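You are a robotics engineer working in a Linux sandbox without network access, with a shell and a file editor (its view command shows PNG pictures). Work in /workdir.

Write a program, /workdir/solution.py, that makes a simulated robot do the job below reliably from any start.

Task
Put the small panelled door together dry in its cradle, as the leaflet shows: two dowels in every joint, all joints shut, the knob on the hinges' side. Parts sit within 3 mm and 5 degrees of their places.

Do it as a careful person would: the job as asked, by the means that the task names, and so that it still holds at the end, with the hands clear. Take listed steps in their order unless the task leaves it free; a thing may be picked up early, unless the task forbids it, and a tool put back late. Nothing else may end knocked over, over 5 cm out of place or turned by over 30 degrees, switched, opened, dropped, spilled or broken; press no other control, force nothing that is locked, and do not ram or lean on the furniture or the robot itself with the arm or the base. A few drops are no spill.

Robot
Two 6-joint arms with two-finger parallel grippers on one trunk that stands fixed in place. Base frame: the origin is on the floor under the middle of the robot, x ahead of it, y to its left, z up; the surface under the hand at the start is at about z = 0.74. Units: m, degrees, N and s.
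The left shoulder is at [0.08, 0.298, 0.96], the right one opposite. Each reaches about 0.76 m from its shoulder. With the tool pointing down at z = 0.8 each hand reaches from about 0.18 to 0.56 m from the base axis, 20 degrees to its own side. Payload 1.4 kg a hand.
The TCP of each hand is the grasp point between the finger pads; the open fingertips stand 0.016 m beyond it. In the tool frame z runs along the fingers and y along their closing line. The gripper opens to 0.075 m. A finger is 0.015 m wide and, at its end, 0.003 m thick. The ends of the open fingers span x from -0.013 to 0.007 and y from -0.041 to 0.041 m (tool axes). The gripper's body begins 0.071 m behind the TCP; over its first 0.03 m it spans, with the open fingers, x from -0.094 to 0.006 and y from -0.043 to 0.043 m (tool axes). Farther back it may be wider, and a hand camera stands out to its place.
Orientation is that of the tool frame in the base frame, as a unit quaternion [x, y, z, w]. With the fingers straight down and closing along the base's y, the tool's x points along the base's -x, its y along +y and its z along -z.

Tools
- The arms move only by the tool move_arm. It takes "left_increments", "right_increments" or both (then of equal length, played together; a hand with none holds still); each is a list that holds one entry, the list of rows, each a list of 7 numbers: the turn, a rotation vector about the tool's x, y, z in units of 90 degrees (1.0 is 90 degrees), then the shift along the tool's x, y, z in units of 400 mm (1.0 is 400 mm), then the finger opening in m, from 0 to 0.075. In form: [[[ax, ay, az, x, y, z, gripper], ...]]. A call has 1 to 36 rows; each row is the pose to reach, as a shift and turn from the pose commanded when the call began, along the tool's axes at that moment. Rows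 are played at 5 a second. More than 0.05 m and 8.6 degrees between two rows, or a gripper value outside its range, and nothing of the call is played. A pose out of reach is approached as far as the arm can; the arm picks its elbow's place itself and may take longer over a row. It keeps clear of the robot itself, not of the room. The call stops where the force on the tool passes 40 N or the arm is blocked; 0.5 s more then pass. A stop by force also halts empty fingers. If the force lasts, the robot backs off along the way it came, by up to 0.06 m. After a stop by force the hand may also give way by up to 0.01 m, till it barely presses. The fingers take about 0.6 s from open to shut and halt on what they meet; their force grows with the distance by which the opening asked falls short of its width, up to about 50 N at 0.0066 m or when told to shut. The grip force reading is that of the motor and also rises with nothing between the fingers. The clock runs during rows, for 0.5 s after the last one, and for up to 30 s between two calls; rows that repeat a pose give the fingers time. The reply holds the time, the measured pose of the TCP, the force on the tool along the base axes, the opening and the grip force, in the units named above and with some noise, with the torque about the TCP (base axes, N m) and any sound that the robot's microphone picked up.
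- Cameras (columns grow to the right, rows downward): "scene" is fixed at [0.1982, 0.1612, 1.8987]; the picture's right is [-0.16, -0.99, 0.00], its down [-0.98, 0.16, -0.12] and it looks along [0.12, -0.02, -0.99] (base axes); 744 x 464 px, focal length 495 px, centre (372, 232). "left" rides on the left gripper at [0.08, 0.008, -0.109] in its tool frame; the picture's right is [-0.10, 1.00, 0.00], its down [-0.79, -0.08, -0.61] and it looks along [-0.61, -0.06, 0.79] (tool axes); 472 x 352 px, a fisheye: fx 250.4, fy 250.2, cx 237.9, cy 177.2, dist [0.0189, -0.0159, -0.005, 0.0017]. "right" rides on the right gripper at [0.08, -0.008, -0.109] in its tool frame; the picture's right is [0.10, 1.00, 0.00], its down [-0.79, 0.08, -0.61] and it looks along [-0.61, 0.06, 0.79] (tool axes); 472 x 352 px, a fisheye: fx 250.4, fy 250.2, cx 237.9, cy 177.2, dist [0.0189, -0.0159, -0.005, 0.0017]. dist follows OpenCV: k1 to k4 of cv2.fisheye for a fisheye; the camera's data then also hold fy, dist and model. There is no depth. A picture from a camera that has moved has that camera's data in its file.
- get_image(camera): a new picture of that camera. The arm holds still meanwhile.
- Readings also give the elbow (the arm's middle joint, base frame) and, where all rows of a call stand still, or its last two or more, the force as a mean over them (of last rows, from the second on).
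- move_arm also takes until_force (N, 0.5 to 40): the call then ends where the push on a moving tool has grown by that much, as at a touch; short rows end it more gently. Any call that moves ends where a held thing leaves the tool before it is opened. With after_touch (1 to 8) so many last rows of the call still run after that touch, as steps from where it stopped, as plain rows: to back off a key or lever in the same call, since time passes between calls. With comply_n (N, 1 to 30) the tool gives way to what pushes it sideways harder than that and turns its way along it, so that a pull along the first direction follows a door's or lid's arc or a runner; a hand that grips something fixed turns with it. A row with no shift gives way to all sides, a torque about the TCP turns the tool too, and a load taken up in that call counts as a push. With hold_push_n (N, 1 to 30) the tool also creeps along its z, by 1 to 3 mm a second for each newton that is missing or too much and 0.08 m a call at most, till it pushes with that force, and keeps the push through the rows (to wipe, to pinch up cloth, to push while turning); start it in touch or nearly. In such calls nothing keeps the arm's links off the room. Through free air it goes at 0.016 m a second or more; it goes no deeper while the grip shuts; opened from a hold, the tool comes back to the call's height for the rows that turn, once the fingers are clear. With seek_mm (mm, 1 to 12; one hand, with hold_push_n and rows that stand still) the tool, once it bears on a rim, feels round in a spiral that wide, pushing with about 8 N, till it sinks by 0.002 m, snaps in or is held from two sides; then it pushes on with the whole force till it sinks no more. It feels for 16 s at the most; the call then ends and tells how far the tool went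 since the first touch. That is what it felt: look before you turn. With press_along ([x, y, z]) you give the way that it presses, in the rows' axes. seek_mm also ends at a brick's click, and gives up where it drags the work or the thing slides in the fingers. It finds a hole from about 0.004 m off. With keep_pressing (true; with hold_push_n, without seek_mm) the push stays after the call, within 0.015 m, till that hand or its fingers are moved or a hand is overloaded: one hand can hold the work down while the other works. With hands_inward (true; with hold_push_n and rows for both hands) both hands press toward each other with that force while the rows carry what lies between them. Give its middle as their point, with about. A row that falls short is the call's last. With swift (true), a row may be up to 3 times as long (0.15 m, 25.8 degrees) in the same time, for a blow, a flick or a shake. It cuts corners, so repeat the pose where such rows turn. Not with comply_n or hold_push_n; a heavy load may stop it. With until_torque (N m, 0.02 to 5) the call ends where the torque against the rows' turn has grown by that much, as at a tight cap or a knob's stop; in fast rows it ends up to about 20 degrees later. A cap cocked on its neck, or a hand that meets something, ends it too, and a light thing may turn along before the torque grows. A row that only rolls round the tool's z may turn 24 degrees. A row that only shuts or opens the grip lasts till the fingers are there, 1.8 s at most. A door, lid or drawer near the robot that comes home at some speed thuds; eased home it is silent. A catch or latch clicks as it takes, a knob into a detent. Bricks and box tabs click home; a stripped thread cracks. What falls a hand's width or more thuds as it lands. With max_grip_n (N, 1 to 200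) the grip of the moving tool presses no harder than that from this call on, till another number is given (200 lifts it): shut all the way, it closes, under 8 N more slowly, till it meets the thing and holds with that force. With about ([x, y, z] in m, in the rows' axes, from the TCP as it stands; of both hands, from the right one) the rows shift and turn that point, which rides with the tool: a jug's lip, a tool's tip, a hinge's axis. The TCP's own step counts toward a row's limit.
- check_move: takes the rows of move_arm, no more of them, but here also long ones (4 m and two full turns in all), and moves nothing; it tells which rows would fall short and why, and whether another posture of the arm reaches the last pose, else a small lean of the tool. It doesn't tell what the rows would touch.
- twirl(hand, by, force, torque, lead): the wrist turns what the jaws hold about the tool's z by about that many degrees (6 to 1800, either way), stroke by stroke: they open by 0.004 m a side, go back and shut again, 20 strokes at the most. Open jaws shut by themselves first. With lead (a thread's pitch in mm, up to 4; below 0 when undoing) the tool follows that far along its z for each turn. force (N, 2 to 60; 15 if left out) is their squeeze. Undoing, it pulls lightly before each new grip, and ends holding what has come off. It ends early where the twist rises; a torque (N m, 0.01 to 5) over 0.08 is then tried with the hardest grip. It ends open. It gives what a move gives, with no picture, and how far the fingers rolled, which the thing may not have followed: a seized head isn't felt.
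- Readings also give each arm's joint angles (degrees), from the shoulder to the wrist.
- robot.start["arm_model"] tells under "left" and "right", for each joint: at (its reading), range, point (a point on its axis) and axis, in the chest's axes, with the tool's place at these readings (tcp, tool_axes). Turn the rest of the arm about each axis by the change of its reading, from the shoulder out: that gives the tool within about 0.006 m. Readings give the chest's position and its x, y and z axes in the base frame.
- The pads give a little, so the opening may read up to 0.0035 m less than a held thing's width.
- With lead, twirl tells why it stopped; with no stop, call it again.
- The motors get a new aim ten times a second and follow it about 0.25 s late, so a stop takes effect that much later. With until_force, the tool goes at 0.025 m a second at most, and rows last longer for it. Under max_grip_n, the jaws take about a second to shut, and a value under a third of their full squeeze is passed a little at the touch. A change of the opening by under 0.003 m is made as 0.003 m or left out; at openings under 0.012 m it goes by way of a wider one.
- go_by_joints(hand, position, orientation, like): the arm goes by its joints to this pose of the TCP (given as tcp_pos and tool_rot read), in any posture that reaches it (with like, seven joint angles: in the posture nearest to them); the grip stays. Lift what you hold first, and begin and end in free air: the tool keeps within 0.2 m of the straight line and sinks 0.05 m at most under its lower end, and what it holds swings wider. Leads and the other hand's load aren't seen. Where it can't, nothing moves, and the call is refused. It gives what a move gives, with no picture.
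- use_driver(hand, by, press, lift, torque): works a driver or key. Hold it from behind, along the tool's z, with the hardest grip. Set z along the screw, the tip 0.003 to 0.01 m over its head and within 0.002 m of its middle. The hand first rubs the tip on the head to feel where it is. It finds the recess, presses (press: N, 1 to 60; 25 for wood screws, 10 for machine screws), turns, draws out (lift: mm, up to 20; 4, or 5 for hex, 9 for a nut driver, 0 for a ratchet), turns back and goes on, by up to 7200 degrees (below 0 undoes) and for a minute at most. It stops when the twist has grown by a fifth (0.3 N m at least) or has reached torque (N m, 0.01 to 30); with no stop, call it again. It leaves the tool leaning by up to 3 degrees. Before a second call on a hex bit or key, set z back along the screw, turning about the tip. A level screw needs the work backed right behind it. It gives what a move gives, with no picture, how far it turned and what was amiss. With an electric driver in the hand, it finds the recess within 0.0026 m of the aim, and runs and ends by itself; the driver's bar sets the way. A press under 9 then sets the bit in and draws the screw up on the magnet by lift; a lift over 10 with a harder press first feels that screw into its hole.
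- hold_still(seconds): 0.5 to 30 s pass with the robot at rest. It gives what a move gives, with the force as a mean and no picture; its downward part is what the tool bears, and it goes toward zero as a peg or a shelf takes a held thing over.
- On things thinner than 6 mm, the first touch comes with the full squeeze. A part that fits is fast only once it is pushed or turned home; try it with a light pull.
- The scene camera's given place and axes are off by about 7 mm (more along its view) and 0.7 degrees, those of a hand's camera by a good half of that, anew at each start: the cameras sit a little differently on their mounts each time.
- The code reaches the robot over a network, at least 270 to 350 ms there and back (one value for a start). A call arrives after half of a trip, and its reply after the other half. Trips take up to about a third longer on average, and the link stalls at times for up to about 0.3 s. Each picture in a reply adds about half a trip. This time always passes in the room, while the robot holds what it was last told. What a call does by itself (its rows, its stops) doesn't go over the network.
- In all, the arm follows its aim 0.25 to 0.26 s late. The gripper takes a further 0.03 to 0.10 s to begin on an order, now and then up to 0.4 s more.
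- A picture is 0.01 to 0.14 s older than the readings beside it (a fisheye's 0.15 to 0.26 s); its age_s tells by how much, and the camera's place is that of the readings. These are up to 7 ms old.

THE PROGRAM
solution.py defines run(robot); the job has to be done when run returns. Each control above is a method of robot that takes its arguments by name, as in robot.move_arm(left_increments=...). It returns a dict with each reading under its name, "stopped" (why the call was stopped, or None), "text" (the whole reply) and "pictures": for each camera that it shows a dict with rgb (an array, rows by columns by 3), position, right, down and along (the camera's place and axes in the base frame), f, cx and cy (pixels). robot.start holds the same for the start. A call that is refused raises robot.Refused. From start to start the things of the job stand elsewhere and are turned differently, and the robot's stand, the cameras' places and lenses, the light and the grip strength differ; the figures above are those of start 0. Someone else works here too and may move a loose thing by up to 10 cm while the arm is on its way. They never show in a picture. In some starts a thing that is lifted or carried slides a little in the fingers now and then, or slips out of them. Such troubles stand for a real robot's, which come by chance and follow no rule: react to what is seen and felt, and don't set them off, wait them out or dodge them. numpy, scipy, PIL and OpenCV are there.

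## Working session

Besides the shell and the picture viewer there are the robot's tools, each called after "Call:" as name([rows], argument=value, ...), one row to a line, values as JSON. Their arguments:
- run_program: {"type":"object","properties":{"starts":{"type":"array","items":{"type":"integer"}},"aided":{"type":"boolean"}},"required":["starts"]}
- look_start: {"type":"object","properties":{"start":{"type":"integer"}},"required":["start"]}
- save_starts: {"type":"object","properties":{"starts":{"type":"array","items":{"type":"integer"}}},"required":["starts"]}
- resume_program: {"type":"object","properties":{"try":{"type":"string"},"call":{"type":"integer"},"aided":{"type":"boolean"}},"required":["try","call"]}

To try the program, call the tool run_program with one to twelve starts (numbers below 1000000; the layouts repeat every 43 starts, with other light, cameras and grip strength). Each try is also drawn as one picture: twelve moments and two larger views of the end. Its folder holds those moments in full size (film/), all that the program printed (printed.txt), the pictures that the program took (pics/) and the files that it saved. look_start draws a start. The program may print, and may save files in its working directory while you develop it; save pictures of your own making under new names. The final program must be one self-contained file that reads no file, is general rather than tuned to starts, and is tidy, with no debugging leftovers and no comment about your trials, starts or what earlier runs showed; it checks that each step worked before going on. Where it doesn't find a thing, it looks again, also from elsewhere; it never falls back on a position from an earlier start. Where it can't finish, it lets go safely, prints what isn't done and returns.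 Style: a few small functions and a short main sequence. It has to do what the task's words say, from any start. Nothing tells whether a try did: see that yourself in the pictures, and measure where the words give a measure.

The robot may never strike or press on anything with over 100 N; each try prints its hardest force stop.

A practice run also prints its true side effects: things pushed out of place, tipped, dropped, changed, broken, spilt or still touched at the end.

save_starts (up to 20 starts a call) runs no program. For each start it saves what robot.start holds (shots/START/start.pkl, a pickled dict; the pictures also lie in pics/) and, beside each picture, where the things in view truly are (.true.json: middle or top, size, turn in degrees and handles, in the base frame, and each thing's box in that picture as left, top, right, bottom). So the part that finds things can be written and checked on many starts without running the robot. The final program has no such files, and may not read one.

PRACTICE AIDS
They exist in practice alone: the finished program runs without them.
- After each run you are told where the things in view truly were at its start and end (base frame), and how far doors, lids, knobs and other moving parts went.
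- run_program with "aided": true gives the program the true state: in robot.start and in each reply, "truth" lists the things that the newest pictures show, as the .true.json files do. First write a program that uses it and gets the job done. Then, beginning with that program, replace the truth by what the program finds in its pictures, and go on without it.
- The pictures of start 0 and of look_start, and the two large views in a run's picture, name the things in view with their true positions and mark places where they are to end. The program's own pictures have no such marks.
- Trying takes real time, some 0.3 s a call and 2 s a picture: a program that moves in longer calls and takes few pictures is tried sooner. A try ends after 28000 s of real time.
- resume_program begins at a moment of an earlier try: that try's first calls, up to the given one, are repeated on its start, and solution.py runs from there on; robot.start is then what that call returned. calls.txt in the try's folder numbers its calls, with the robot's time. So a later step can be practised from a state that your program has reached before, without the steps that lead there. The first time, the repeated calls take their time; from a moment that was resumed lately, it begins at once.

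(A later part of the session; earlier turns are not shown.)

```bash
cd /workdir && cat src/a_geom.py src/b_see.py
```

```text
"""Puts the small panelled door together in its cradle.

All places are kept in the bench frame: origin on the table under the middle of the cradle, y along the
cradle, z up. Things are found and followed by fitting their edges to the pictures.
"""
from contextlib import suppress
from dataclasses import dataclass, replace
from functools import cached_property, lru_cache
from itertools import islice, product

import cv2
import numpy as np
from scipy import ndimage
from scipy.optimize import least_squares
from scipy.spatial import ConvexHull
from scipy.spatial.transform import Rotation

MM = 0.001
DEG = np.pi / 180
UP = np.array([0.0, 0.0, 1.0])


class Trouble(Exception):
    """A step did not work."""


class NoWay(Trouble):
    """An arm cannot get somewhere."""


# ---------------------------------------------------------------- poses

def rx(a):
    c, s = np.cos(a), np.sin(a)
    return np.array([[1, 0, 0], [0, c, -s], [0, s, c]])


def ry(a):
    c, s = np.cos(a), np.sin(a)
    return np.array([[c, 0, s], [0, 1, 0], [-s, 0, c]])


def rz(a):
    c, s = np.cos(a), np.sin(a)
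    return np.array([[c, -s, 0], [s, c, 0], [0, 0, 1]])


def pose(R=np.eye(3), p=(0, 0, 0)):
    T = np.eye(4)
    T[:3, :3], T[:3, 3] = R, p
    return T


def inv(T):
    return pose(T[:3, :3].T, -T[:3, :3].T @ T[:3, 3])


def twist(x):
    """The pose for a shift and a rotation vector."""
    return pose(cv2.Rodrigues(np.array(x[3:], float))[0], x[:3])


def twists(rows):
    poses = np.tile(np.eye(4), (len(rows), 1, 1))
    poses[:, :3, :3], poses[:, :3, 3] = Rotation.from_rotvec(rows[:, 3:]).as_matrix(), rows[:, :3]
    return poses


def untwist(T):
    return np.r_[T[:3, 3], Rotation.from_matrix(T[:3, :3]).as_rotvec()]


def offset(A, B):
    """Shift and rotation vector that lead from A to B, in the outer axes."""
    return untwist(pose(B[:3, :3] @ A[:3, :3].T, B[:3, 3] - A[:3, 3]))


def shifted(T, d):
    return pose(T[:3, :3], T[:3, 3] + d)


def turned(T, point, turn):
    """A pose turned about a point by a rotation vector."""
    return pose(p=point) @ twist(np.r_[0, 0, 0, turn]) @ pose(p=-point) @ T


def levelled(T):
    """The upright pose at the same place whose y has the same heading."""
    return pose(rz(np.arctan2(-T[0, 1], T[1, 1])), T[:3, 3])


def carry(T, points):
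    """Points moved by a pose, or by each of many."""
    points = np.asarray(points)
    return points @ np.swapaxes(T[..., :3, :3], -1, -2) + (T[:, None, :3, 3] if T.ndim > 2 else T[:3, 3])


def length(v):
    return np.linalg.norm(v, axis=-1)


def pointing(yaw, pitch, roll=0.0):
    """Tool axes: fingers down, leaning by pitch towards the heading yaw."""
    return rz(yaw) @ ry(-pitch) @ rx(roll) @ np.diag([-1.0, 1.0, -1.0])


# ---------------------------------------------------------------- an arm, from its foot

JOINT_LOW = np.array([-148, -88, -70, -178, -88, -118]) * DEG
JOINT_HIGH = np.array([148, 118, 85, -2, 88, 118]) * DEG
WRIST_TO_TCP = np.array([0.044, 0, 0.1663])


def links(q):
    """The tool's pose, a point on each joint's axis, and these axes."""
    turret = rz(q[0])
    shoulder = turret @ [0.02, 0, 0]
    elbow = shoulder + turret @ ry(q[1]) @ [0, 0, 0.264]
    wrist = elbow + turret @ ry(q[1] + q[2]) @ [0.245, 0, 0.06]
    pitched = turret @ ry(q[1] + q[2] + q[3])
    centre = wrist + pitched @ [0, 0, -0.074]
    R = pitched @ rx(q[4]) @ rz(q[5]) @ pointing(0, 0)
    return (pose(R, centre + R @ WRIST_TO_TCP), np.array([0 * UP, shoulder, elbow, wrist, centre, centre]),
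            np.array([UP, turret[:, 1], turret[:, 1], turret[:, 1], pitched[:, 0], -R[:, 2]]))


def forward(q):
    return links(q)[0]


def jacobian(q):
    T, points, axes = links(q)
    return np.vstack([np.cross(axes, T[:3, 3] - points).T, axes.T])


def inverse(T):
    """Joint angles for a tool pose, or for each of many; the elbow is straight where a pose is too far."""
    x, y, z = (T[..., :3, 3] - T[..., :3, :3] @ WRIST_TO_TCP).T
    turn = np.arctan2(y, x)
    ahead, left, up = np.moveaxis(T[..., :3, :3] * (-1, 1, -1), (-2, -1), (0, 1))
    ahead, left = np.cos(turn) * ahead + np.sin(turn) * left, np.cos(turn) * left - np.sin(turn) * ahead
    pitch = np.arctan2(ahead[2], up[2])
    out, high = np.hypot(x, y) - 0.02 + 0.074 * np.sin(pitch), z + 0.074 * np.cos(pitch)
    upper, lower = 0.264, np.hypot(0.245, 0.06)
    bend = np.arccos(np.clip((out ** 2 + high ** 2 - upper ** 2 - lower ** 2) / (2 * upper * lower), -1, 1))
    shoulder = np.arctan2(out, high) - np.arctan2(lower * np.sin(bend), upper + lower * np.cos(bend))
    elbow = bend - np.arctan2(0.245, 0.06)
    return np.array([turn, shoulder, elbow, pitch - shoulder - elbow,
                     np.arcsin(np.clip(-left[2], -1, 1)), np.arctan2(left[0], left[1])]).T


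def room(q):
    """The least angle that any joint has left."""
    return np.minimum(q - JOINT_LOW, JOINT_HIGH - q).min(-1)


def weight_torques(q):
    """About what each joint bears of the arm's own weight."""
    T, points, axes = links(q)
    centres = np.vstack([(points[1:5] + points[2:6]) / 2, carry(T, [-0.035, 0, -0.095])])
    weights = np.triu(np.ones((6, 5)), -1) * [14.4, 9.6, 4.6, 3.9, 7.4]
    levers = weights @ centres - weights.sum(1)[:, None] * points
    return levers[:, 0] * axes[:, 1] - levers[:, 1] * axes[:, 0]


# ---------------------------------------------------------------- shapes, given in mm

def line(a, b, step=4):
    """Samples of a straight edge: rows of point and direction."""
    a, span = np.array(a, float), np.subtract(b, a)
    n = max(1, round(length(span) / step))
    return np.c_[(a + span * (np.arange(n)[:, None] + 0.5) / n) * MM, np.tile(span / length(span), (n, 1))]


def chain(points, step=4):
    return np.vstack([line(a, b, step) for a, b in zip(points, points[1:])])


def rectangle(x0, x1, y0, y1, z, step=4):
    return chain([(x0, y0, z), (x1, y0, z), (x1, y1, z), (x0, y1, z), (x0, y0, z)], step)


def ring(x, y, z, radius, n=14):
    a = (np.arange(n) + 0.5) * 2 * np.pi / n
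    return np.c_[np.c_[x + radius * np.cos(a), y + radius * np.sin(a), z + 0 * a] * MM, -np.sin(a), np.cos(a), 0 * a]


def box_edges(x0, x1, y0, y1, z0, z1, step=4):
    posts = [line((x, y, z0), (x, y, z1), step) for x in (x0, x1) for y in (y0, y1)]
    return np.vstack([rectangle(x0, x1, y0, y1, z0, step), rectangle(x0, x1, y0, y1, z1, step), *posts])


def hull(points):
    """A convex solid as twelve planes."""
    return np.resize(np.unique(ConvexHull(np.array(points) * MM).equations.round(6), axis=0), (12, 4))


def box(x0, x1, y0, y1, z0, z1):
    return hull(list(product((x0, x1), (y0, y1), (z0, z1))))


def rod(x, y, radius, z0, z1):
    return hull([(x + radius * np.cos(a), y + radius * np.sin(a), z)
                 for a in np.arange(10) * np.pi / 5 for z in (z0, z1)])


def distance(solids, points):
    """How far each point lies from the nearest solid at least; below zero inside."""
    return np.min([(planes[:, :3] @ points.T + planes[:, 3:]).max(0) for planes in solids], axis=0)


def hidden(eye, points, solids, grown):
    """Which points lie behind the solids when these are grown by so much?"""
    out = np.zeros(len(points), bool)
    for planes in solids:
        rate = planes[:, :3] @ (points - eye).T
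        rate[rate == 0] = 1e-12
        meets = (grown - planes[:, :3] @ eye - planes[:, 3])[:, None] / rate
        out |= np.where(rate < 0, meets, 0).max(0).clip(0) < np.where(rate < 0, 1, meets).min(0).clip(None, 1)
    return out


class Shape:
    """Convex solids, the edges that show in pictures, and points that outline it for clearances."""

    def __init__(self, boxes, edges=None, solids=(), outline=()):
        self.solids = np.array([box(*b) for b in boxes] + list(solids))
        self.edges = np.vstack(edges or [box_edges(*b) for b in boxes])
        self.points = np.vstack([box_edges(*b, step=5) for b in boxes] + list(outline))[:, :3]


JOINTS = (-125, 0, 125)
HOLES = [joint + side for joint in JOINTS for side in (-11, 11)]
STILE_TOP, RAIL_TOP = 45, 155


def cradle_shape():
    """The cradle, with the edges of the table's rim."""
    boxes, edges = [], [rectangle(-255, 415.5, -605.5, 602, 0, 20)]
    for s in (-1, 1):
        boxes += [(-40, 40, s * 151, s * 170, 0, 28.2), (s * 28.2, s * 40, -170, 170, 0, 6)]
        edges += [line((-40, s * 170, z), (40, s * 170, z), 6) for z in (0, 28.2)]
        for t, (near, far) in product((-1, 1), ((33.1, 57), (126.3, 170))):
            boxes += [(t * 13, t * 40, s * near, s * far, 0, 28.2)]
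            top = [(13, near), (40, near), (40, far)] + [(13, far)] * (far < 170)
            edges += [chain([(t * x, s * y, 28.2) for x, y in top], 6)]
            edges += [line((t * 40, s * y, 6), (t * 40, s * y, 28.2), 6) for y in (near, far)]
        edges += [line((s * x, a, 6), (s * x, a + 66, 6), 7) for x in (28.2, 40) for a in (-125, -33, 59)]
    return Shape(boxes, edges)


def hinge_stile_shape():
    edges = [rectangle(-12, 12, -150, 150, 22.5, 5)] + [ring(0, y, 22.5, 5.1) for y in HOLES]
    edges += [rectangle(-3, 3, s * 19.2, s * 106, 22.5, 7) for s in (-1, 1)]
    return Shape([(-12, 12, -150, 150, -22.5, 22.5)], edges)


def rack_shape():
    holes = [ring(x, y, 11, 5.4, 8) for x in (-22.5, 22.5) for y in range(-90, 91, 36)]
    return Shape([(-43, 43, -110, 110, -11, 11)], [box_edges(-43, 43, -110, 110, -11, 11, 7)] + holes)


def rail_shape(grooves):
    edges = [box_edges(-12, 12, -25, 25, -55, 55, 3)] + [ring(0, y, z, 5.1) for y in (-11, 11) for z in (-55, 55)]
    for s, z in product(grooves, (-55, 55)):
        edges += [chain([(-3, s * 25, z), (-3, s * 19, z), (3, s * 19, z), (3, s * 25, z)], 2),
                  line((np.sign(z) * 3, s * 25, -55), (np.sign(z) * 3, s * 25, 55), 5)]
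    return Shape([(-12, 12, -25, 25, -55, 55)], edges)


def panel_shape():
    """A board that is chamfered round its upper and lower ends."""
    boxes = [(-2.5, 2.5, -43, 43, -58, 58), (-1.3, 1.3, -41.8, 41.8, -60, 60)]
    corners = [line((-1.2, y, z), (1.2, y, z), 0.5) for b in boxes for y in b[2:4] for z in b[4:]]
    return Shape(boxes, [box_edges(*boxes[0])] + [rectangle(*boxes[1][:4], z) for z in (-60, 60)] + corners)


KNOB = pose(ry(90 * DEG), (-28 * MM, 0, 3 * MM))
LEAFLET = [(-10, -211.5, -10), (-10, 211.5, -10), (135, 211.5, 258), (135, -211.5, 258)]
SHAPES = {
    'cradle': cradle_shape(),
    'hinge stile': hinge_stile_shape(),
    'rack': rack_shape(),
    'dowel': Shape([], [ring(0, 0, 20, 3.9, 12), ring(0, 0, -18.8, 4.7, 12), line((0, -5, -17), (0, -5, 17), 2.5),
                        line((0, 5, -17), (0, 5, 17), 2.5)],
                   [rod(0, 0, 5.1, -20, 20)], [ring(0, 0, z, 5, 8) for z in range(-20, 21, 5)]),
    'rail': rail_shape([]),
    'end rail': rail_shape([1]),
    'middle rail': rail_shape([-1, 1]),
    'panel': panel_shape(),
    'knob stile': Shape([(-12, 12, -150, 150, -22.5, 22.5), (-34, -12, -11, 11, -8, 14)],
                        [box_edges(-12, 12, -150, 150, -22.5, 22.5, 5)]),
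    'knob': Shape([(-5, 5, -5, 5, -2, 2)], [line((0, y, -2), (0, y, 2), 0.4) for y in (-11, 11)]),
    'stand': Shape([(-30, 30, -115, 115, -14, 14)], [box_edges(-30, 30, -115, 115, -14, 14, 6)]),
    'leaflet': Shape([], [chain(LEAFLET + LEAFLET[:1], 15)], [hull(LEAFLET + [(260, y, -10) for y in (-212, 212)])],
                     [chain(LEAFLET + LEAFLET[:1], 8)]),
    'trunk': Shape([(-60, 165, -450, 450, 770, 848), (10, 115, 250, 350, 848, 1000), (10, 115, -350, -250, 848, 1000)]),
}

FINGER_BACK = [(13.5, 3.0), (6.5, 4.3), (-7.5, 6.9), (-12.5, 8.1), (-17.5, 10.0), (-27.5, 14.0), (-47.5, 22.6)]


@lru_cache(None)
def gripper_shape(opening):
    """The gripper with its camera at an opening given in mm."""
    solids, outline, edges = [], [], []
    for s in (-1, 1):
        def section(z, thick):
            return [(x, s * (opening / 2 + y), z) for x, y in ((6.7, 0), (6.7, thick), (z - 18, thick), (z - 18, 0))]
        for a, b in (((16, 3), (-12, 8)), ((-12, 8), (-52, 25)), ((-52, 25), (-71, 26))):
            solids += [hull(section(*a) + section(*b))]
            outline += [line(p, q) for p, q in zip(section(*a), section(*b))]
        outline += [chain(section(16, 3) + section(16, 3)[:1], 3)]
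        edges += [chain([(6.5, s * (opening / 2 + y), z) for z, y in FINGER_BACK], 2),
                  line((-11.3, s * opening / 2, 5), (-31.4, s * (opening / 2 + 1.2), -14), 2),
                  line((6.5, s * (opening / 2 + 1), 15.5), (6.5, s * (opening / 2 + 2), 15.5), 0.15)]
    boxes = [(-94, 7, -45, 45, -101, -66), (-90, 0, -45, 45, -210, -101), (0, 65, -15, 15, -150, -118),
             (65, 108, -25, 25, -145, -100)]
    shape = Shape([], edges, solids + [box(*b) for b in boxes], outline + [box_edges(*b, step=9) for b in boxes])
    shape.seen = shape.solids[:-2]
    return shape


def facing(kind, poses, eye):
    """The poses, those of round things turned so that x and z point to the eye's side."""
    if kind in ('dowel', 'knob'):
        poses, sight = poses.copy(), eye - poses[..., :3, 3]
        poses[..., :3, 2] *= np.where((poses[..., :3, 2] * sight).sum(-1, keepdims=True) < 0, -1, 1)
        side = np.cross(poses[..., :3, 2], sight)
        poses[..., :3, 1] = side / length(side)[..., None]
        poses[..., :3, 0] = np.cross(poses[..., :3, 1], poses[..., :3, 2])
    return poses


@dataclass(eq=False)
class Thing:
    kind: str
    T: np.ndarray
    opening: int = 0

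    @property
    def shape(self):
        return gripper_shape(self.opening) if self.kind == 'gripper' else SHAPES[self.kind]

    @property
    def family(self):
        return self.kind.split()[-1]

    @property
    def at(self):
        return self.T[:3, 3]

    def solids(self):
        return self.shape.solids @ inv(self.T)

    def points(self):
        return carry(self.T, self.shape.points)

    def foot(self):
        """The point under its middle that is as low as any of it."""
        return np.r_[self.at[:2], self.points()[:, 2].min()]

    def edges(self, eye):
        """Its edge samples that face an eye: rows of point and direction."""
        edges, T = self.shape.edges, facing(self.kind, self.T, eye)
        if self.kind != 'gripper':
            edges = edges[~hidden(carry(inv(T), eye), edges[:, :3], self.shape.solids, -0.7 * MM)]
        edges = np.c_[carry(T, edges[:, :3]), edges[:, 3:] @ T[:3, :3].T]
        return np.vstack([edges, Thing('knob', T @ KNOB).edges(eye)]) if self.kind == 'knob stile' else edges

# ---------------------------------------------------------------- pictures

class View:
    """A picture with its camera's pose T, and the gripper that shows in it."""

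    def __init__(self, picture, T, gripper):
        self.rgb, self.T, self.gripper = np.asarray(picture['rgb']), T, gripper
        self.focal = np.array([picture['f'], picture['fy']])
        self.centre = np.array([picture['cx'], picture['cy']])
        self.fisheye, self.layers = picture['dist'], {}

    @property
    def eye(self):
        return self.T[:3, 3]

    def move(self, T):
        """Gives the camera another pose; its gripper goes with it."""
        self.gripper.T = T @ inv(self.T) @ self.gripper.T
        self.T = T

    @cached_property
    def tones(self):
        """Brightness and red minus blue, in linear light."""
        light = cv2.GaussianBlur((self.rgb.astype(np.float32) / 255 + 0.02) ** 2, (0, 0), 0.6)
        return np.dstack([light.mean(-1), 1.3 * (light[..., 0] - light[..., 2])])

    @cached_property
    def warmth(self):
        """Near zero on the blue table, a third on grey things and over a half on wood."""
        colour = cv2.GaussianBlur(self.rgb.astype(np.float32), (0, 0), 0.7) + 6
        warmth = np.log(colour[..., 0] / colour[..., 2])
        return warmth - min(np.percentile(warmth, 8), -0.2)

    def strange_wood(self, known):
        """One where wood shows on the table that belongs to no known thing."""
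        table = np.zeros(self.warmth.shape, np.uint8)
        cv2.fillPoly(table, [self.project(rectangle(-251, 411, -601, 598, 0, 20)[:, :3]).astype(np.int32)], 1)
        for thing in known:
            outline = cv2.convexHull(self.project(thing.points()).round().astype(np.int32))
            cv2.fillPoly(table, [outline], 0)
            cv2.polylines(table, [outline], True, 0, 3)
        return table * (self.warmth > 0.5)

    def misses(self, thing, things):
        """Does bare table show where a thing should?"""
        points = (0.7 * thing.points() + 0.3 * thing.at)[::1 + len(thing.shape.points) // 60]
        seen = self.clear(points, [t for t in things if t is not thing])
        blue = cv2.erode((self.warmth < 0.15).astype(np.uint8), np.ones((7, 7)))
        return seen.mean() > 0.4 and sample(blue, self.project(points[seen])).mean() > 0.5

    def slopes(self, leeway):
        """Eight pictures, one under the other: how surely an edge of each direction lies within so many pixels."""
        du, dv = np.gradient(self.tones, axis=(1, 0))
        slopes = np.dstack([length(du * np.cos(a) + dv * np.sin(a)) for a in np.arange(8) * np.pi / 8])
        steepest = slopes.max(-1, keepdims=True) + 1e-9
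        slopes = np.clip(8 * steepest / self.tones[..., :1] ** 0.75 - 0.4, 0, 1) * (slopes / steepest) ** 6
        slopes = cv2.dilate(slopes.astype(np.float32), np.ones((2 * leeway - 1,) * 2))
        slopes = cv2.GaussianBlur(slopes, (0, 0), leeway / 2)
        return np.vstack(np.moveaxis(1000 * slopes - 700 * slopes.mean(-1, keepdims=True), -1, 0)).astype(np.int16)

    def match(self, uv, run, leeway):
        """How well edges run by these pixels in these directions."""
        if leeway not in self.layers:
            self.layers[leeway] = self.slopes(leeway)
        layer = np.round(np.arctan2(run[..., 0], -run[..., 1]) / np.pi * 8) % 8
        return sample(self.layers[leeway], uv + layer[..., None] * (0, len(self.rgb))) * self.shows(uv) / 1000

    def project(self, points, T=None):
        T = self.T if T is None else T
        local = (points - T[..., None, :3, 3]) @ T[..., :3, :3]
        off_axis = np.maximum(np.hypot(local[..., 0], local[..., 1]), 1e-9)
        angle = np.minimum(np.arctan2(off_axis, local[..., 2]), 1.5)
        radius = angle * np.polyval([*self.fisheye[::-1], 1], angle ** 2)
        return local[..., :2] * (radius / off_axis)[..., None] * self.focal + self.centre

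    def shows(self, uv):
        inside = np.all((uv > 4) & (uv < np.array(self.rgb.shape[1::-1]) - 5), axis=-1)
        return inside & (length(uv - self.centre) < 255)

    def clear(self, points, things):
        """Which points the view shows, past these things and its own gripper."""
        clear = self.shows(self.project(points))
        solids = np.concatenate([self.gripper.shape.seen @ inv(self.gripper.T)] + [t.solids() for t in things])
        points = points[clear]
        points = points + (self.eye - points) * (2.5 * MM / length(self.eye - points))[:, None]
        clear[clear] = ~hidden(self.eye, points, solids, 0.8 * MM)
        return clear

    def open_edges(self, thing, others):
        """The thing's edge samples that this view can see."""
        edges = thing.edges(self.eye)
        if thing.kind == 'gripper':
            return edges
        return edges[self.clear(edges[:, :3], [t for t in others if t is not thing])]

    def find_edges(self, points, directions, reach):
        """Per edge sample: pixels that it moves across per metre, pixels to the edge found, and its strength."""
        uv = self.project(points)
        rates = np.stack([self.project(points + 1e-4 * axis) - uv for axis in np.eye(3)], -1) / 1e-4
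        along = (rates @ directions[..., None])[..., 0]
        along /= length(along)[:, None] + 1e-9
        across, steps = along[:, ::-1] * [1, -1], np.arange(-reach - 1, reach + 1.01, 0.5)
        strip = uv[:, None] + steps[:, None] * across[:, None]
        profile = sum(sample(self.tones, strip + k * along[:, None], cv2.INTER_CUBIC) for k in (-1, 0, 1)) / 3
        slope = 4 * length(profile[:, 2:] - profile[:, :-2]) / profile[..., 0].mean(1)[:, None].clip(1e-3) ** 0.75
        before, here, after, steps = slope[:, :-2], slope[:, 1:-1], slope[:, 2:], steps[2:-2]
        peaks = here * ((here >= before) & (here > after))
        best = np.arange(len(uv)), (np.minimum(peaks, 1 + 0.2 * peaks) * np.exp(-1.5 * (steps / reach) ** 2)).argmax(1)
        fine = (before - after)[best] / np.minimum((before - 2 * here + after)[best], -1e-6)
        return (across[:, None] @ rates)[:, 0], steps[best[1]] + 0.25 * fine.clip(-1, 1), peaks[best]


def sample(image, uv, how=cv2.INTER_LINEAR):
    if not uv.size:
        return np.zeros(uv.shape[:-1] + image.shape[2:])
    rows = np.resize(uv.astype(np.float32), (uv.size // 1024 + 1, 512, 2))
    found = cv2.remap(image, rows, None, how, borderMode=cv2.BORDER_REPLICATE)
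    return found.reshape(-1, *image.shape[2:])[:uv.size // 2].reshape(uv.shape[:-1] + image.shape[2:])


@dataclass
class Fit:
    move: np.ndarray
    information: np.ndarray
    support: float
    samples: int


def spread(*sigmas):
    """Standard deviations of a pose, from three in mm and three in degrees."""
    return np.maximum(np.array(sigmas, float), 1e-3) * ([MM] * 3 + [DEG] * 3)


def align(group, views, others, sigma, pivot=None, reaches=(4, 3, 2, 1.5), radius=np.inf, move=np.eye(4)):
    """Finds how a group of things must move for its edges to fit the views: by about sigma, in the pivot's axes.

    Only the edges within a radius of the pivot count. They are first sought where the given move takes them.
    """
    pivot = group[0].T if pivot is None else pivot
    seen = [(view, np.vstack([view.open_edges(thing, others) for thing in group])) for view in views]
    seen = [(view, edges[near]) for view, edges in seen if (near := length(edges[:, :3] - pivot[:3, 3]) < radius).any()]
    x = untwist(inv(pivot) @ move @ pivot)
    if not seen:
        return Fit(move, np.zeros((6, 6)), 0.0, 0)
    for reach in reaches:
        found = []
        for view, edges in seen:
            points = carry(move, edges[:, :3])
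            rates, gap, strength = view.find_edges(points, edges[:, 3:] @ move[:3, :3].T, reach)
            turning = np.cross(points - carry(pivot, x[:3]), rates)
            found.append(np.c_[rates @ pivot[:3, :3], turning @ pivot[:3, :3], gap, strength])
        found = np.vstack(found)
        J, gap, trust = found[:, :6], found[:, 6], np.clip(2 * found[:, 7] - 0.4, 0, 1)
        step = np.zeros(6)
        for width in (0.8, 0.5, 0.3, 0.25):
            weight = 4 * trust / (1 + ((gap - J @ step) / (width * reach)) ** 2) ** 2
            information = J.T @ (weight[:, None] * J)
            step = np.linalg.solve(information + np.diag(sigma ** -2.0), J.T @ (weight * gap) - x / sigma ** 2)
        x += step
        move = pivot @ twist(x) @ inv(pivot)
    return Fit(move, information, np.mean(trust * (abs(gap - J @ step) < 0.6)), len(gap))


def locate(view, landmarks, others, sigma, reaches=(4, 3, 2, 1.5)):
    """Corrects a view's pose by the edges of things whose places are known."""
    fit = align(landmarks, [view], others, sigma, view.T, reaches)
    view.move(inv(fit.move) @ view.T)
    return fit


CRADLE = [Thing('cradle', np.eye(4)), Thing('hinge stile', pose(p=(0, 0, 22.5 * MM)))]


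def search(view, edges, pivot, doubt):
    """The move that lays edges best on a picture's, among random mixtures of the rows of doubt in the pivot's axes."""
    edges = edges[::1 + len(edges) // 300]
    run = view.project(edges[:, :3] + 1e-4 * edges[:, 3:]) - view.project(edges[:, :3])
    random, mixtures = np.random.default_rng(0), np.zeros((1, len(doubt)))
    for count, scale, leeway in ((1500, 1.3, 5), (500, 0.35, 4), (350, 0.2, 2), (250, 0.1, 1)):
        mixtures = np.resize(mixtures, (count * len(doubt), len(doubt)))
        mixtures[30:] += scale * random.normal(size=mixtures[30:].shape)
        moves = pivot @ twists(mixtures @ doubt) @ inv(pivot)
        score = view.match(view.project(carry(moves, edges[:, :3])), run, leeway).mean(1) - 0.003 * (mixtures ** 2).sum(1)
        order = np.argsort(-score)[:30]
        mixtures = mixtures[order]
    return moves[order[0]]


def camera_pose(picture):
    axes = np.array([picture['right'], picture['down'], picture['along']]).T
    return pose(Rotation.from_matrix(axes).as_matrix(), picture['position'])
```

```bash
cd /workdir && cat src/c_hand.py src/d_survey.py
```

```text
# ---------------------------------------------------------------- a hand

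# The model of an arm: foot (6), joint zeros (6), bending per N m (6), play (6), camera on its mount (6).
MODEL_GUESS = np.r_[0, 0, 0, 0, -0.8, 0, np.zeros(6), 0.05, 0.03, 0.05, 0.62, 0.75, 0.35, -0.12, 0, 0, 0, -0.03, 0, np.zeros(6)] * DEG
MODEL_SPREAD = np.r_[spread(60, 90, 3, 0.3, 0.5, 2), np.array([0.01, 2, 2, 2, 3, 1.5]) * DEG,
                     np.array([0.001, 0.05, 0.08, 0.3, 0.3, 0.1, 0.05, 0.02, 0.02, 0.03, 0.06, 0.06]) * DEG,
                     spread(4, 4, 9, 0.5, 0.5, 0.5)]
BENCH_GUESS = pose(p=(0.47, 0.08, 0.74))
JOINT_SCATTER = np.array([0.06, 0.03, 0.04, 0.07, 0.12, 0.15]) * DEG
PLAY = 0.14 * DEG
STIFFNESS = np.array([80, 80, 80, 10, 10, 10])
DESCENT_BIAS = np.array([0, 0.4, 0, 0, 0, 0]) * DEG
FLEX = np.array([0.05, 0.05, 0.07, 0.4, 0.6, 0.35]) * DEG


class Hand:
    """An arm with its gripper and camera. Its readings are turned into true poses by a model fitted to pictures."""

    def __init__(self, robot, side):
        self.robot, self.side, self.sign = robot, side, 1 if side == 'left' else -1
        self.foot = pose(p=(0.06, 0.3 * self.sign, 0.96))
        self.stand, self.spread = inv(BENCH_GUESS) @ self.foot, MODEL_SPREAD
        self.mount = pose(rz(self.sign * 5.65 * DEG)) @ pose(ry(-37.75 * DEG) @ rz(90 * DEG), (0.0804, 0, -0.1094))
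        self.model, self.sightings, self.finger_fits = MODEL_GUESS, {}, []
        self.opening, self.lag, self.strain, self.q = 0.075, np.zeros(6), np.zeros(6), None
        self.load, self.tip, self.bias = None, np.zeros(3), DESCENT_BIAS
        self.read(robot.start)
        self.aim = self.q

    def read(self, reply):
        R = Rotation.from_quat(reply[f'{self.side}_tool_rot']).as_matrix()
        self.stands_at(pose(R, reply[f'{self.side}_tcp_pos']))
        self.reply, self.gap = reply, reply[f'{self.side}_opening']
        self.force = np.array(reply.get(f'{self.side}_mean force', reply[f'{self.side}_wrist_force']))

    def stands_at(self, reading):
        q = inverse(inv(self.foot) @ reading)
        if self.q is not None:
            self.lag = np.clip(self.lag + (q - self.q) / PLAY, -1, 1)
        self.q = q

    @staticmethod
    def bend(model, torques, lag):
        """True joint angles less the read ones."""
        return model[6:12] + model[12:18] * torques + model[18:24] * lag

    @property
    def base(self):
        return self.stand @ twist(self.model[:6])

    @property
    def camera(self):
        return self.mount @ twist(self.model[24:])

    def tool_at(self, q):
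        return self.base @ forward(q + self.bend(self.model, weight_torques(q), self.lag) + FLEX * self.strain)

    @property
    def tool(self):
        return self.tool_at(self.q)

    def joints_for(self, T):
        """The readings at which the tool truly has this pose."""
        q = inverse(inv(self.base) @ T)
        return q - self.bend(self.model, weight_torques(q), self.lag) - FLEX * self.strain

    def within_reach(self, T, pivot, most=50):
        """The readings for a pose that leans about a pivot as little as the arm needs, and that lean in degrees."""
        axis = np.cross(pivot - self.base[:3, 3], UP)
        for lean in sorted(np.arange(-most, most + 0.1, 0.5), key=abs):
            q = self.joints_for(turned(T, pivot, axis / length(axis) * lean * DEG))
            if room(q) > 1.5 * DEG:
                return q, abs(lean)
        return None, np.inf

    def near(self, T):
        """The readings for a pose, leaning about the tip of what it holds if need be."""
        q, _ = self.within_reach(T, carry(T, self.tip))
        if q is None:
            raise NoWay(f'the {self.side} arm does not reach there')
        return q

    def gripper(self, T=None, opening=None):
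        opening = self.gap if opening is None else opening
        return Thing('gripper', self.tool if T is None else T, round(opening / MM))

    def body(self, T, opening=None):
        """The gripper with the tool at a pose, and what it holds or else how it is at another opening."""
        return [self.gripper(T), Thing(self.load.kind, T @ self.load.T) if self.load else self.gripper(T, opening)]

    def lowest(self, T):
        return min(part.points()[:, 2].min() for part in self.body(T))

    def call(self, control, **arguments):
        try:
            self.read(getattr(self.robot, control)(**arguments))
        except self.robot.Refused as refusal:
            raise Trouble(f'the robot refused a move: {refusal}') from None
        if self.load and self.opening == 0 and self.gap < 2 * MM:
            kind, self.load, self.tip = self.load.kind, None, np.zeros(3)
            self.aim = self.q
            raise Trouble(f'the {kind} has slipped from the fingers')
        if self.reply['stopped']:
            self.aim = self.q
            raise Trouble(f"the {self.side} arm was stopped: {self.reply['stopped']}")

    def play_rows(self, joints):
        """Moves through these joint angles, one row each."""
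        for first in range(0, len(joints), 36):
            back = inv(forward(self.aim))
            rows = [untwist(back @ forward(q)) for q in joints[first:first + 36]]
            rows = [[*map(float, row[3:] / (90 * DEG)), *map(float, row[:3] / 0.4), float(self.opening)] for row in rows]
            self.call('move_arm', **{f'{self.side}_increments': [rows]})
            self.aim = joints[first:first + 36][-1]

    def travel(self, waypoints, step=0.04, rest=1):
        """Moves by the joints through the waypoints, in rows of at most step that ease in and out."""
        path, self.bias = [self.aim], DESCENT_BIAS
        if not waypoints:
            return
        for q in waypoints:
            path += list(np.linspace(path[-1], q, 5)[1:])
        poses = [forward(q) for q in path]
        moves = np.array([offset(a, b) for a, b in zip(poses, poses[1:])])
        need = np.r_[0, np.cumsum(np.maximum(length(moves[:, :3]) / step, length(moves[:, 3:]) / (8 * DEG)) + 1e-6)]
        share = np.linspace(0, 1, int(1.3 * need[-1]) + 2)[1:]
        share -= 0.29 * np.sin(2 * np.pi * share) / (2 * np.pi)
        joints = np.array([np.interp(share * need[-1], need, column) for column in np.array(path).T]).T
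        self.play_rows(list(joints) + [path[-1]] * rest)

    def glide(self, poses, step=8 * MM):
        """Moves slowly through poses that lie close together."""
        rows = [self.aim]
        for aim in [self.near(T) + self.bias for T in poses]:
            way = offset(forward(rows[-1]), forward(aim))
            count = 1 + int(max(length(way[:3]), 0.15 * length(way[3:])) / step)
            rows += list(np.linspace(rows[-1], aim, count + 1)[1:])
        self.play_rows(rows[1:] + rows[-1:])

    def steer(self, T, heights):
        """Comes down through heights in mm over a pose, and corrects the aim each time for sag and friction."""
        for height in heights:
            q = self.near(shifted(T, height * MM * UP))
            self.glide([shifted(T, height * MM * UP)])
            self.bias = self.bias + 0.5 * (q - self.q)
            log('      steer', height, (carry(self.tool, self.tip) - carry(self.tool_at(q), self.tip)) / MM, (self.q - q) / DEG)  # DEV

    def lower(self, T):
        """Comes down to a pose in ever smaller steps."""
        top = self.above(T) / MM
        self.steer(T, [top - 8, top - 14, *np.linspace(top - 14, 8, 1 + int(np.ceil((top - 22) / 13)))[1:], 4])
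        for height in (1.5, 0, -0.5, -1):
            if self.above(T) > 0.8 * MM:
                self.steer(T, [height])

    def relax(self):
        """Stops pushing."""
        if self.strain.any():
            self.strain = np.zeros(6)
            self.play_rows(list(np.linspace(self.aim, self.q, 6)[1:]))

    def press(self, T, force, sways=()):
        """Pushes the tip down with a force, at the height it has come to, and otherwise keeps to a pose.

        The joints are soft, so each is aimed as far ahead as its share of the push bends it. The sways are
        rotation vectors by which the tool rocks meanwhile. Returns how far above its place the tip then is.
        """
        level = shifted(T, (self.above(T) - 0.04 * MM * force) * UP)
        tip = carry(level, self.tip)
        self.strain = force * (np.array([UP, np.cross(tip - level[:3, 3], UP)]) @ self.base[:3, :3]).ravel() @ jacobian(self.q)
        aims = [self.near(turned(level, tip, sway)) - self.strain / STIFFNESS for sway in [0 * UP, *sways]]
        count = 2 + int(abs(aims[0] - self.aim).max() / (3 * DEG))
        self.play_rows([*np.linspace(self.aim, aims[0], count + 1)[1:], *aims[1:], aims[0], aims[0]])
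        log('  press', force, len(sways), (carry(self.tool, self.tip) - carry(T, self.tip)) / MM, offset(T, self.tool)[3:] / DEG, self.force)  # DEV
        return self.above(T)

    def above(self, T):
        """How much higher the tip is than it would be at a pose."""
        return (carry(self.tool, self.tip) - carry(T, self.tip))[2]

    def go_by_joints(self, q):
        T = self.foot @ forward(q)
        self.call('go_by_joints', hand=self.side, position=T[:3, 3].tolist(),
                  orientation=Rotation.from_matrix(T[:3, :3]).as_quat().tolist())
        self.aim = q

    def parked(self):
        return inverse(pose(pointing(self.sign * 60 * DEG, 0), (0.08, 0.19 * self.sign, 0.04)))

    def set_opening(self, opening):
        self.opening = float(opening)
        self.play_rows([self.aim] * 2)

    def picture(self):
        picture = self.robot.get_image(camera=self.side)['pictures'][self.side]
        self.stands_at(camera_pose(picture) @ inv(self.mount))
        view = View(picture, self.tool @ self.camera, self.gripper())
        view.q, view.torques, view.lag = self.q, weight_torques(self.q), self.lag
        return view

    def stands_beside(self, other):
        """Takes the bench's place over from the other arm."""
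        self.stand = shifted(self.stand, other.model[:3] * (1, 1, 0))
        self.spread = np.r_[15 * MM, 15 * MM, MODEL_SPREAD[2:]]

    def predict(self, model, view):
        """The poses of tool and camera that a model tells for a view."""
        tool = self.stand @ twist(model[:6]) @ forward(view.q + self.bend(model, view.torques, view.lag))
        return tool, tool @ self.mount @ twist(model[24:])

    def expect(self, view):
        view.gripper.T, view.T = self.predict(self.model, view)

    def fit_fingers(self, view):
        """Notes where the fingers show, which tells how the camera sits on its mount."""
        self.expect(view)
        fingers = Thing('gripper', view.gripper.T, view.gripper.opening)
        if not self.finger_fits:
            edges = fingers.shape.edges
            rim = 1.5 * MM * np.outer(np.sign(edges[:, 1] * edges[:, 0]), (0, 1, 0))
            outside, inside = (carry(fingers.T, edges[:, :3] + side * rim) for side in (1, -1))
            light = cv2.GaussianBlur(np.log(view.rgb.max(-1).astype(np.float32) + 10), (0, 0), 1)
            shifts = product(range(-12, 13, 2), range(-12, 13, 2), range(-27, 28, 3))
            poses = np.array([view.T @ pose(p=np.array(shift) * MM) for shift in shifts])
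            lit = [sample(light, view.project(p, poses)).mean(1) for p in (outside, inside)]
            fingers.T = view.T @ inv(poses[np.argmax(lit[0] - lit[1])]) @ fingers.T
        fit = align([fingers], [view], [], spread(5, 5, 9, 0.4, 0.4, 0.4), view.T)
        if fit.support > 0.65:
            self.finger_fits.append((inv(fit.move @ fingers.T) @ view.T, np.linalg.cholesky(fit.information / 4 + np.eye(6)).T))

    def sight(self, view, door):
        """Looks for the cradle in a view, as widely as the model is in doubt, and keeps what shows for the model."""
        self.expect(view)
        scatter = np.kron(np.eye(2), self.base[:3, :3]) @ jacobian(view.q)
        scatter[:3] += np.cross(scatter[3:].T, view.eye - view.gripper.at).T
        scatter = np.kron(np.eye(2), view.T[:3, :3].T) @ scatter * JOINT_SCATTER
        doubt = [100 * untwist(inv(view.T) @ self.predict(self.model + row / 100, view)[1]) for row in self.doubts]
        doubt = np.vstack([doubt, scatter.T])
        sigma = length(doubt.T)
        unsure = length(sigma[3:]) > 1 * DEG
        edges = np.vstack([view.open_edges(thing, door) for thing in CRADLE])
        if len(edges) < (250 if unsure else 30):
            return
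        if unsure:
            view.move(inv(search(view, edges, view.T, np.linalg.cholesky(doubt.T @ doubt).T)) @ view.T)
        reaches = (4, 3, 3, 2, 1.5)
        fit = locate(view, CRADLE, door, np.minimum(2 * sigma, spread(15, 15, 15, 3, 3, 3)), reaches)
        log('  sight', sigma / UNIT, round(fit.support, 2), fit.samples)  # DEV
        if fit.support < (0.72 if unsure else 0.6):
            return self.expect(view)
        scatter = 2 * np.linalg.inv(fit.information + np.eye(6)) + scatter @ scatter.T
        self.sightings[view] = view.T, np.linalg.inv(np.linalg.cholesky(scatter))

    def refit(self):
        def misfit(model):
            parts = [weight @ untwist(inv(T) @ self.predict(model, view)[1]) for view, (T, weight) in self.sightings.items()]
            parts += [weight @ untwist(inv(T) @ self.mount @ twist(model[24:])) for T, weight in self.finger_fits]
            parts = [part / (1 + part @ part / 20) ** 0.25 for part in parts]
            return np.concatenate([*parts, (model - MODEL_GUESS) / self.spread])
        fit = least_squares(misfit, self.model, x_scale=MODEL_SPREAD, max_nfev=10)
        self.model = fit.x
        self.doubts = np.linalg.inv(np.linalg.cholesky(fit.jac.T @ fit.jac))

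    def learn(self, view, door):
        """Fits the model anew, also to where the fingers and the cradle show in this view."""
        self.fit_fingers(view)
        self.refit()
        self.sight(view, door)
        self.refit()

    def review(self, views, door):
        """Goes over the views once more with the model as it now is."""
        for view in views:
            self.sight(view, door)
        self.refit()
        if len(self.sightings) < 3 or not self.finger_fits:
            raise Trouble(f'the {self.side} camera does not show the cradle well enough')
        for view in views:
            self.sight(view, door)

# ---------------------------------------------------------------- the survey

HEADROOM = 0.165
# Where each hand looks from: a point on the bench, and the tool's yaw, pitch and roll in degrees.
LOOKOUTS = {
    'left': [((0, 0), (-25, -10, 0)), ((0, -60), (-90, -5, 0)), ((0, 30), (-85, -15, 25)), ((-90, 60), (-50, -15, -12)),
             ((0, 20), (70, -25, 0)), ((60, 200), (0, 5, 10)), ((150, 120), (-35, 20, 0)),
             ((-60, 300), (-70, -15, -10)), ((-100, 330), (10, -25, 0)), ((120, 430), (20, 20, 0)),
             ((100, 300), (85, -10, -30)), ((-80, 470), (75, 0, 0)), ((60, 480), (60, 15, 0))],
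    'right': [((0, -160), (20, -10, 0)), ((0, -60), (90, -5, 0)), ((20, -60), (85, -20, -25)),
              ((-90, -150), (45, -15, 12)), ((0, -330), (80, -20, -20)), ((150, -120), (35, 20, 0)),
              ((80, -280), (0, 5, -10)), ((-80, -380), (-15, -25, 0)), ((80, -480), (-25, 15, 0)),
              ((30, -330), (-80, -20, 20)), ((-100, -470), (-75, 0, 0)), ((30, -500), (-55, 10, 0))],
}


def lookout(hand, target, angles):
    """A pose that aims the camera at a point of the bench from above all things, or as near to that as the arm gets."""
    R, height = pointing(*angles * DEG), HEADROOM + 15 * MM
    sight = R @ (-0.5, 0, 0.866)
    eye = np.array([*target, 0]) * MM + sight * (height + 0.12) / sight[2]
    place = eye - R @ hand.mount[:3, 3]
    place[2] = max(place[2], height - (gripper_shape(75).points @ R[2]).min())
    outward = (place - hand.base[:3, 3]) * (1, 1, 0)
    for back in sorted(np.arange(-0.2, 0.4, 0.01), key=abs):
        T = pose(R, place - back * outward / length(outward))
        if room(q := hand.joints_for(T)) > 4 * DEG and length(forward(q)[:2, 3]) > 0.15:
            return T
    raise NoWay(f'the {hand.side} arm does not reach its lookout')
```

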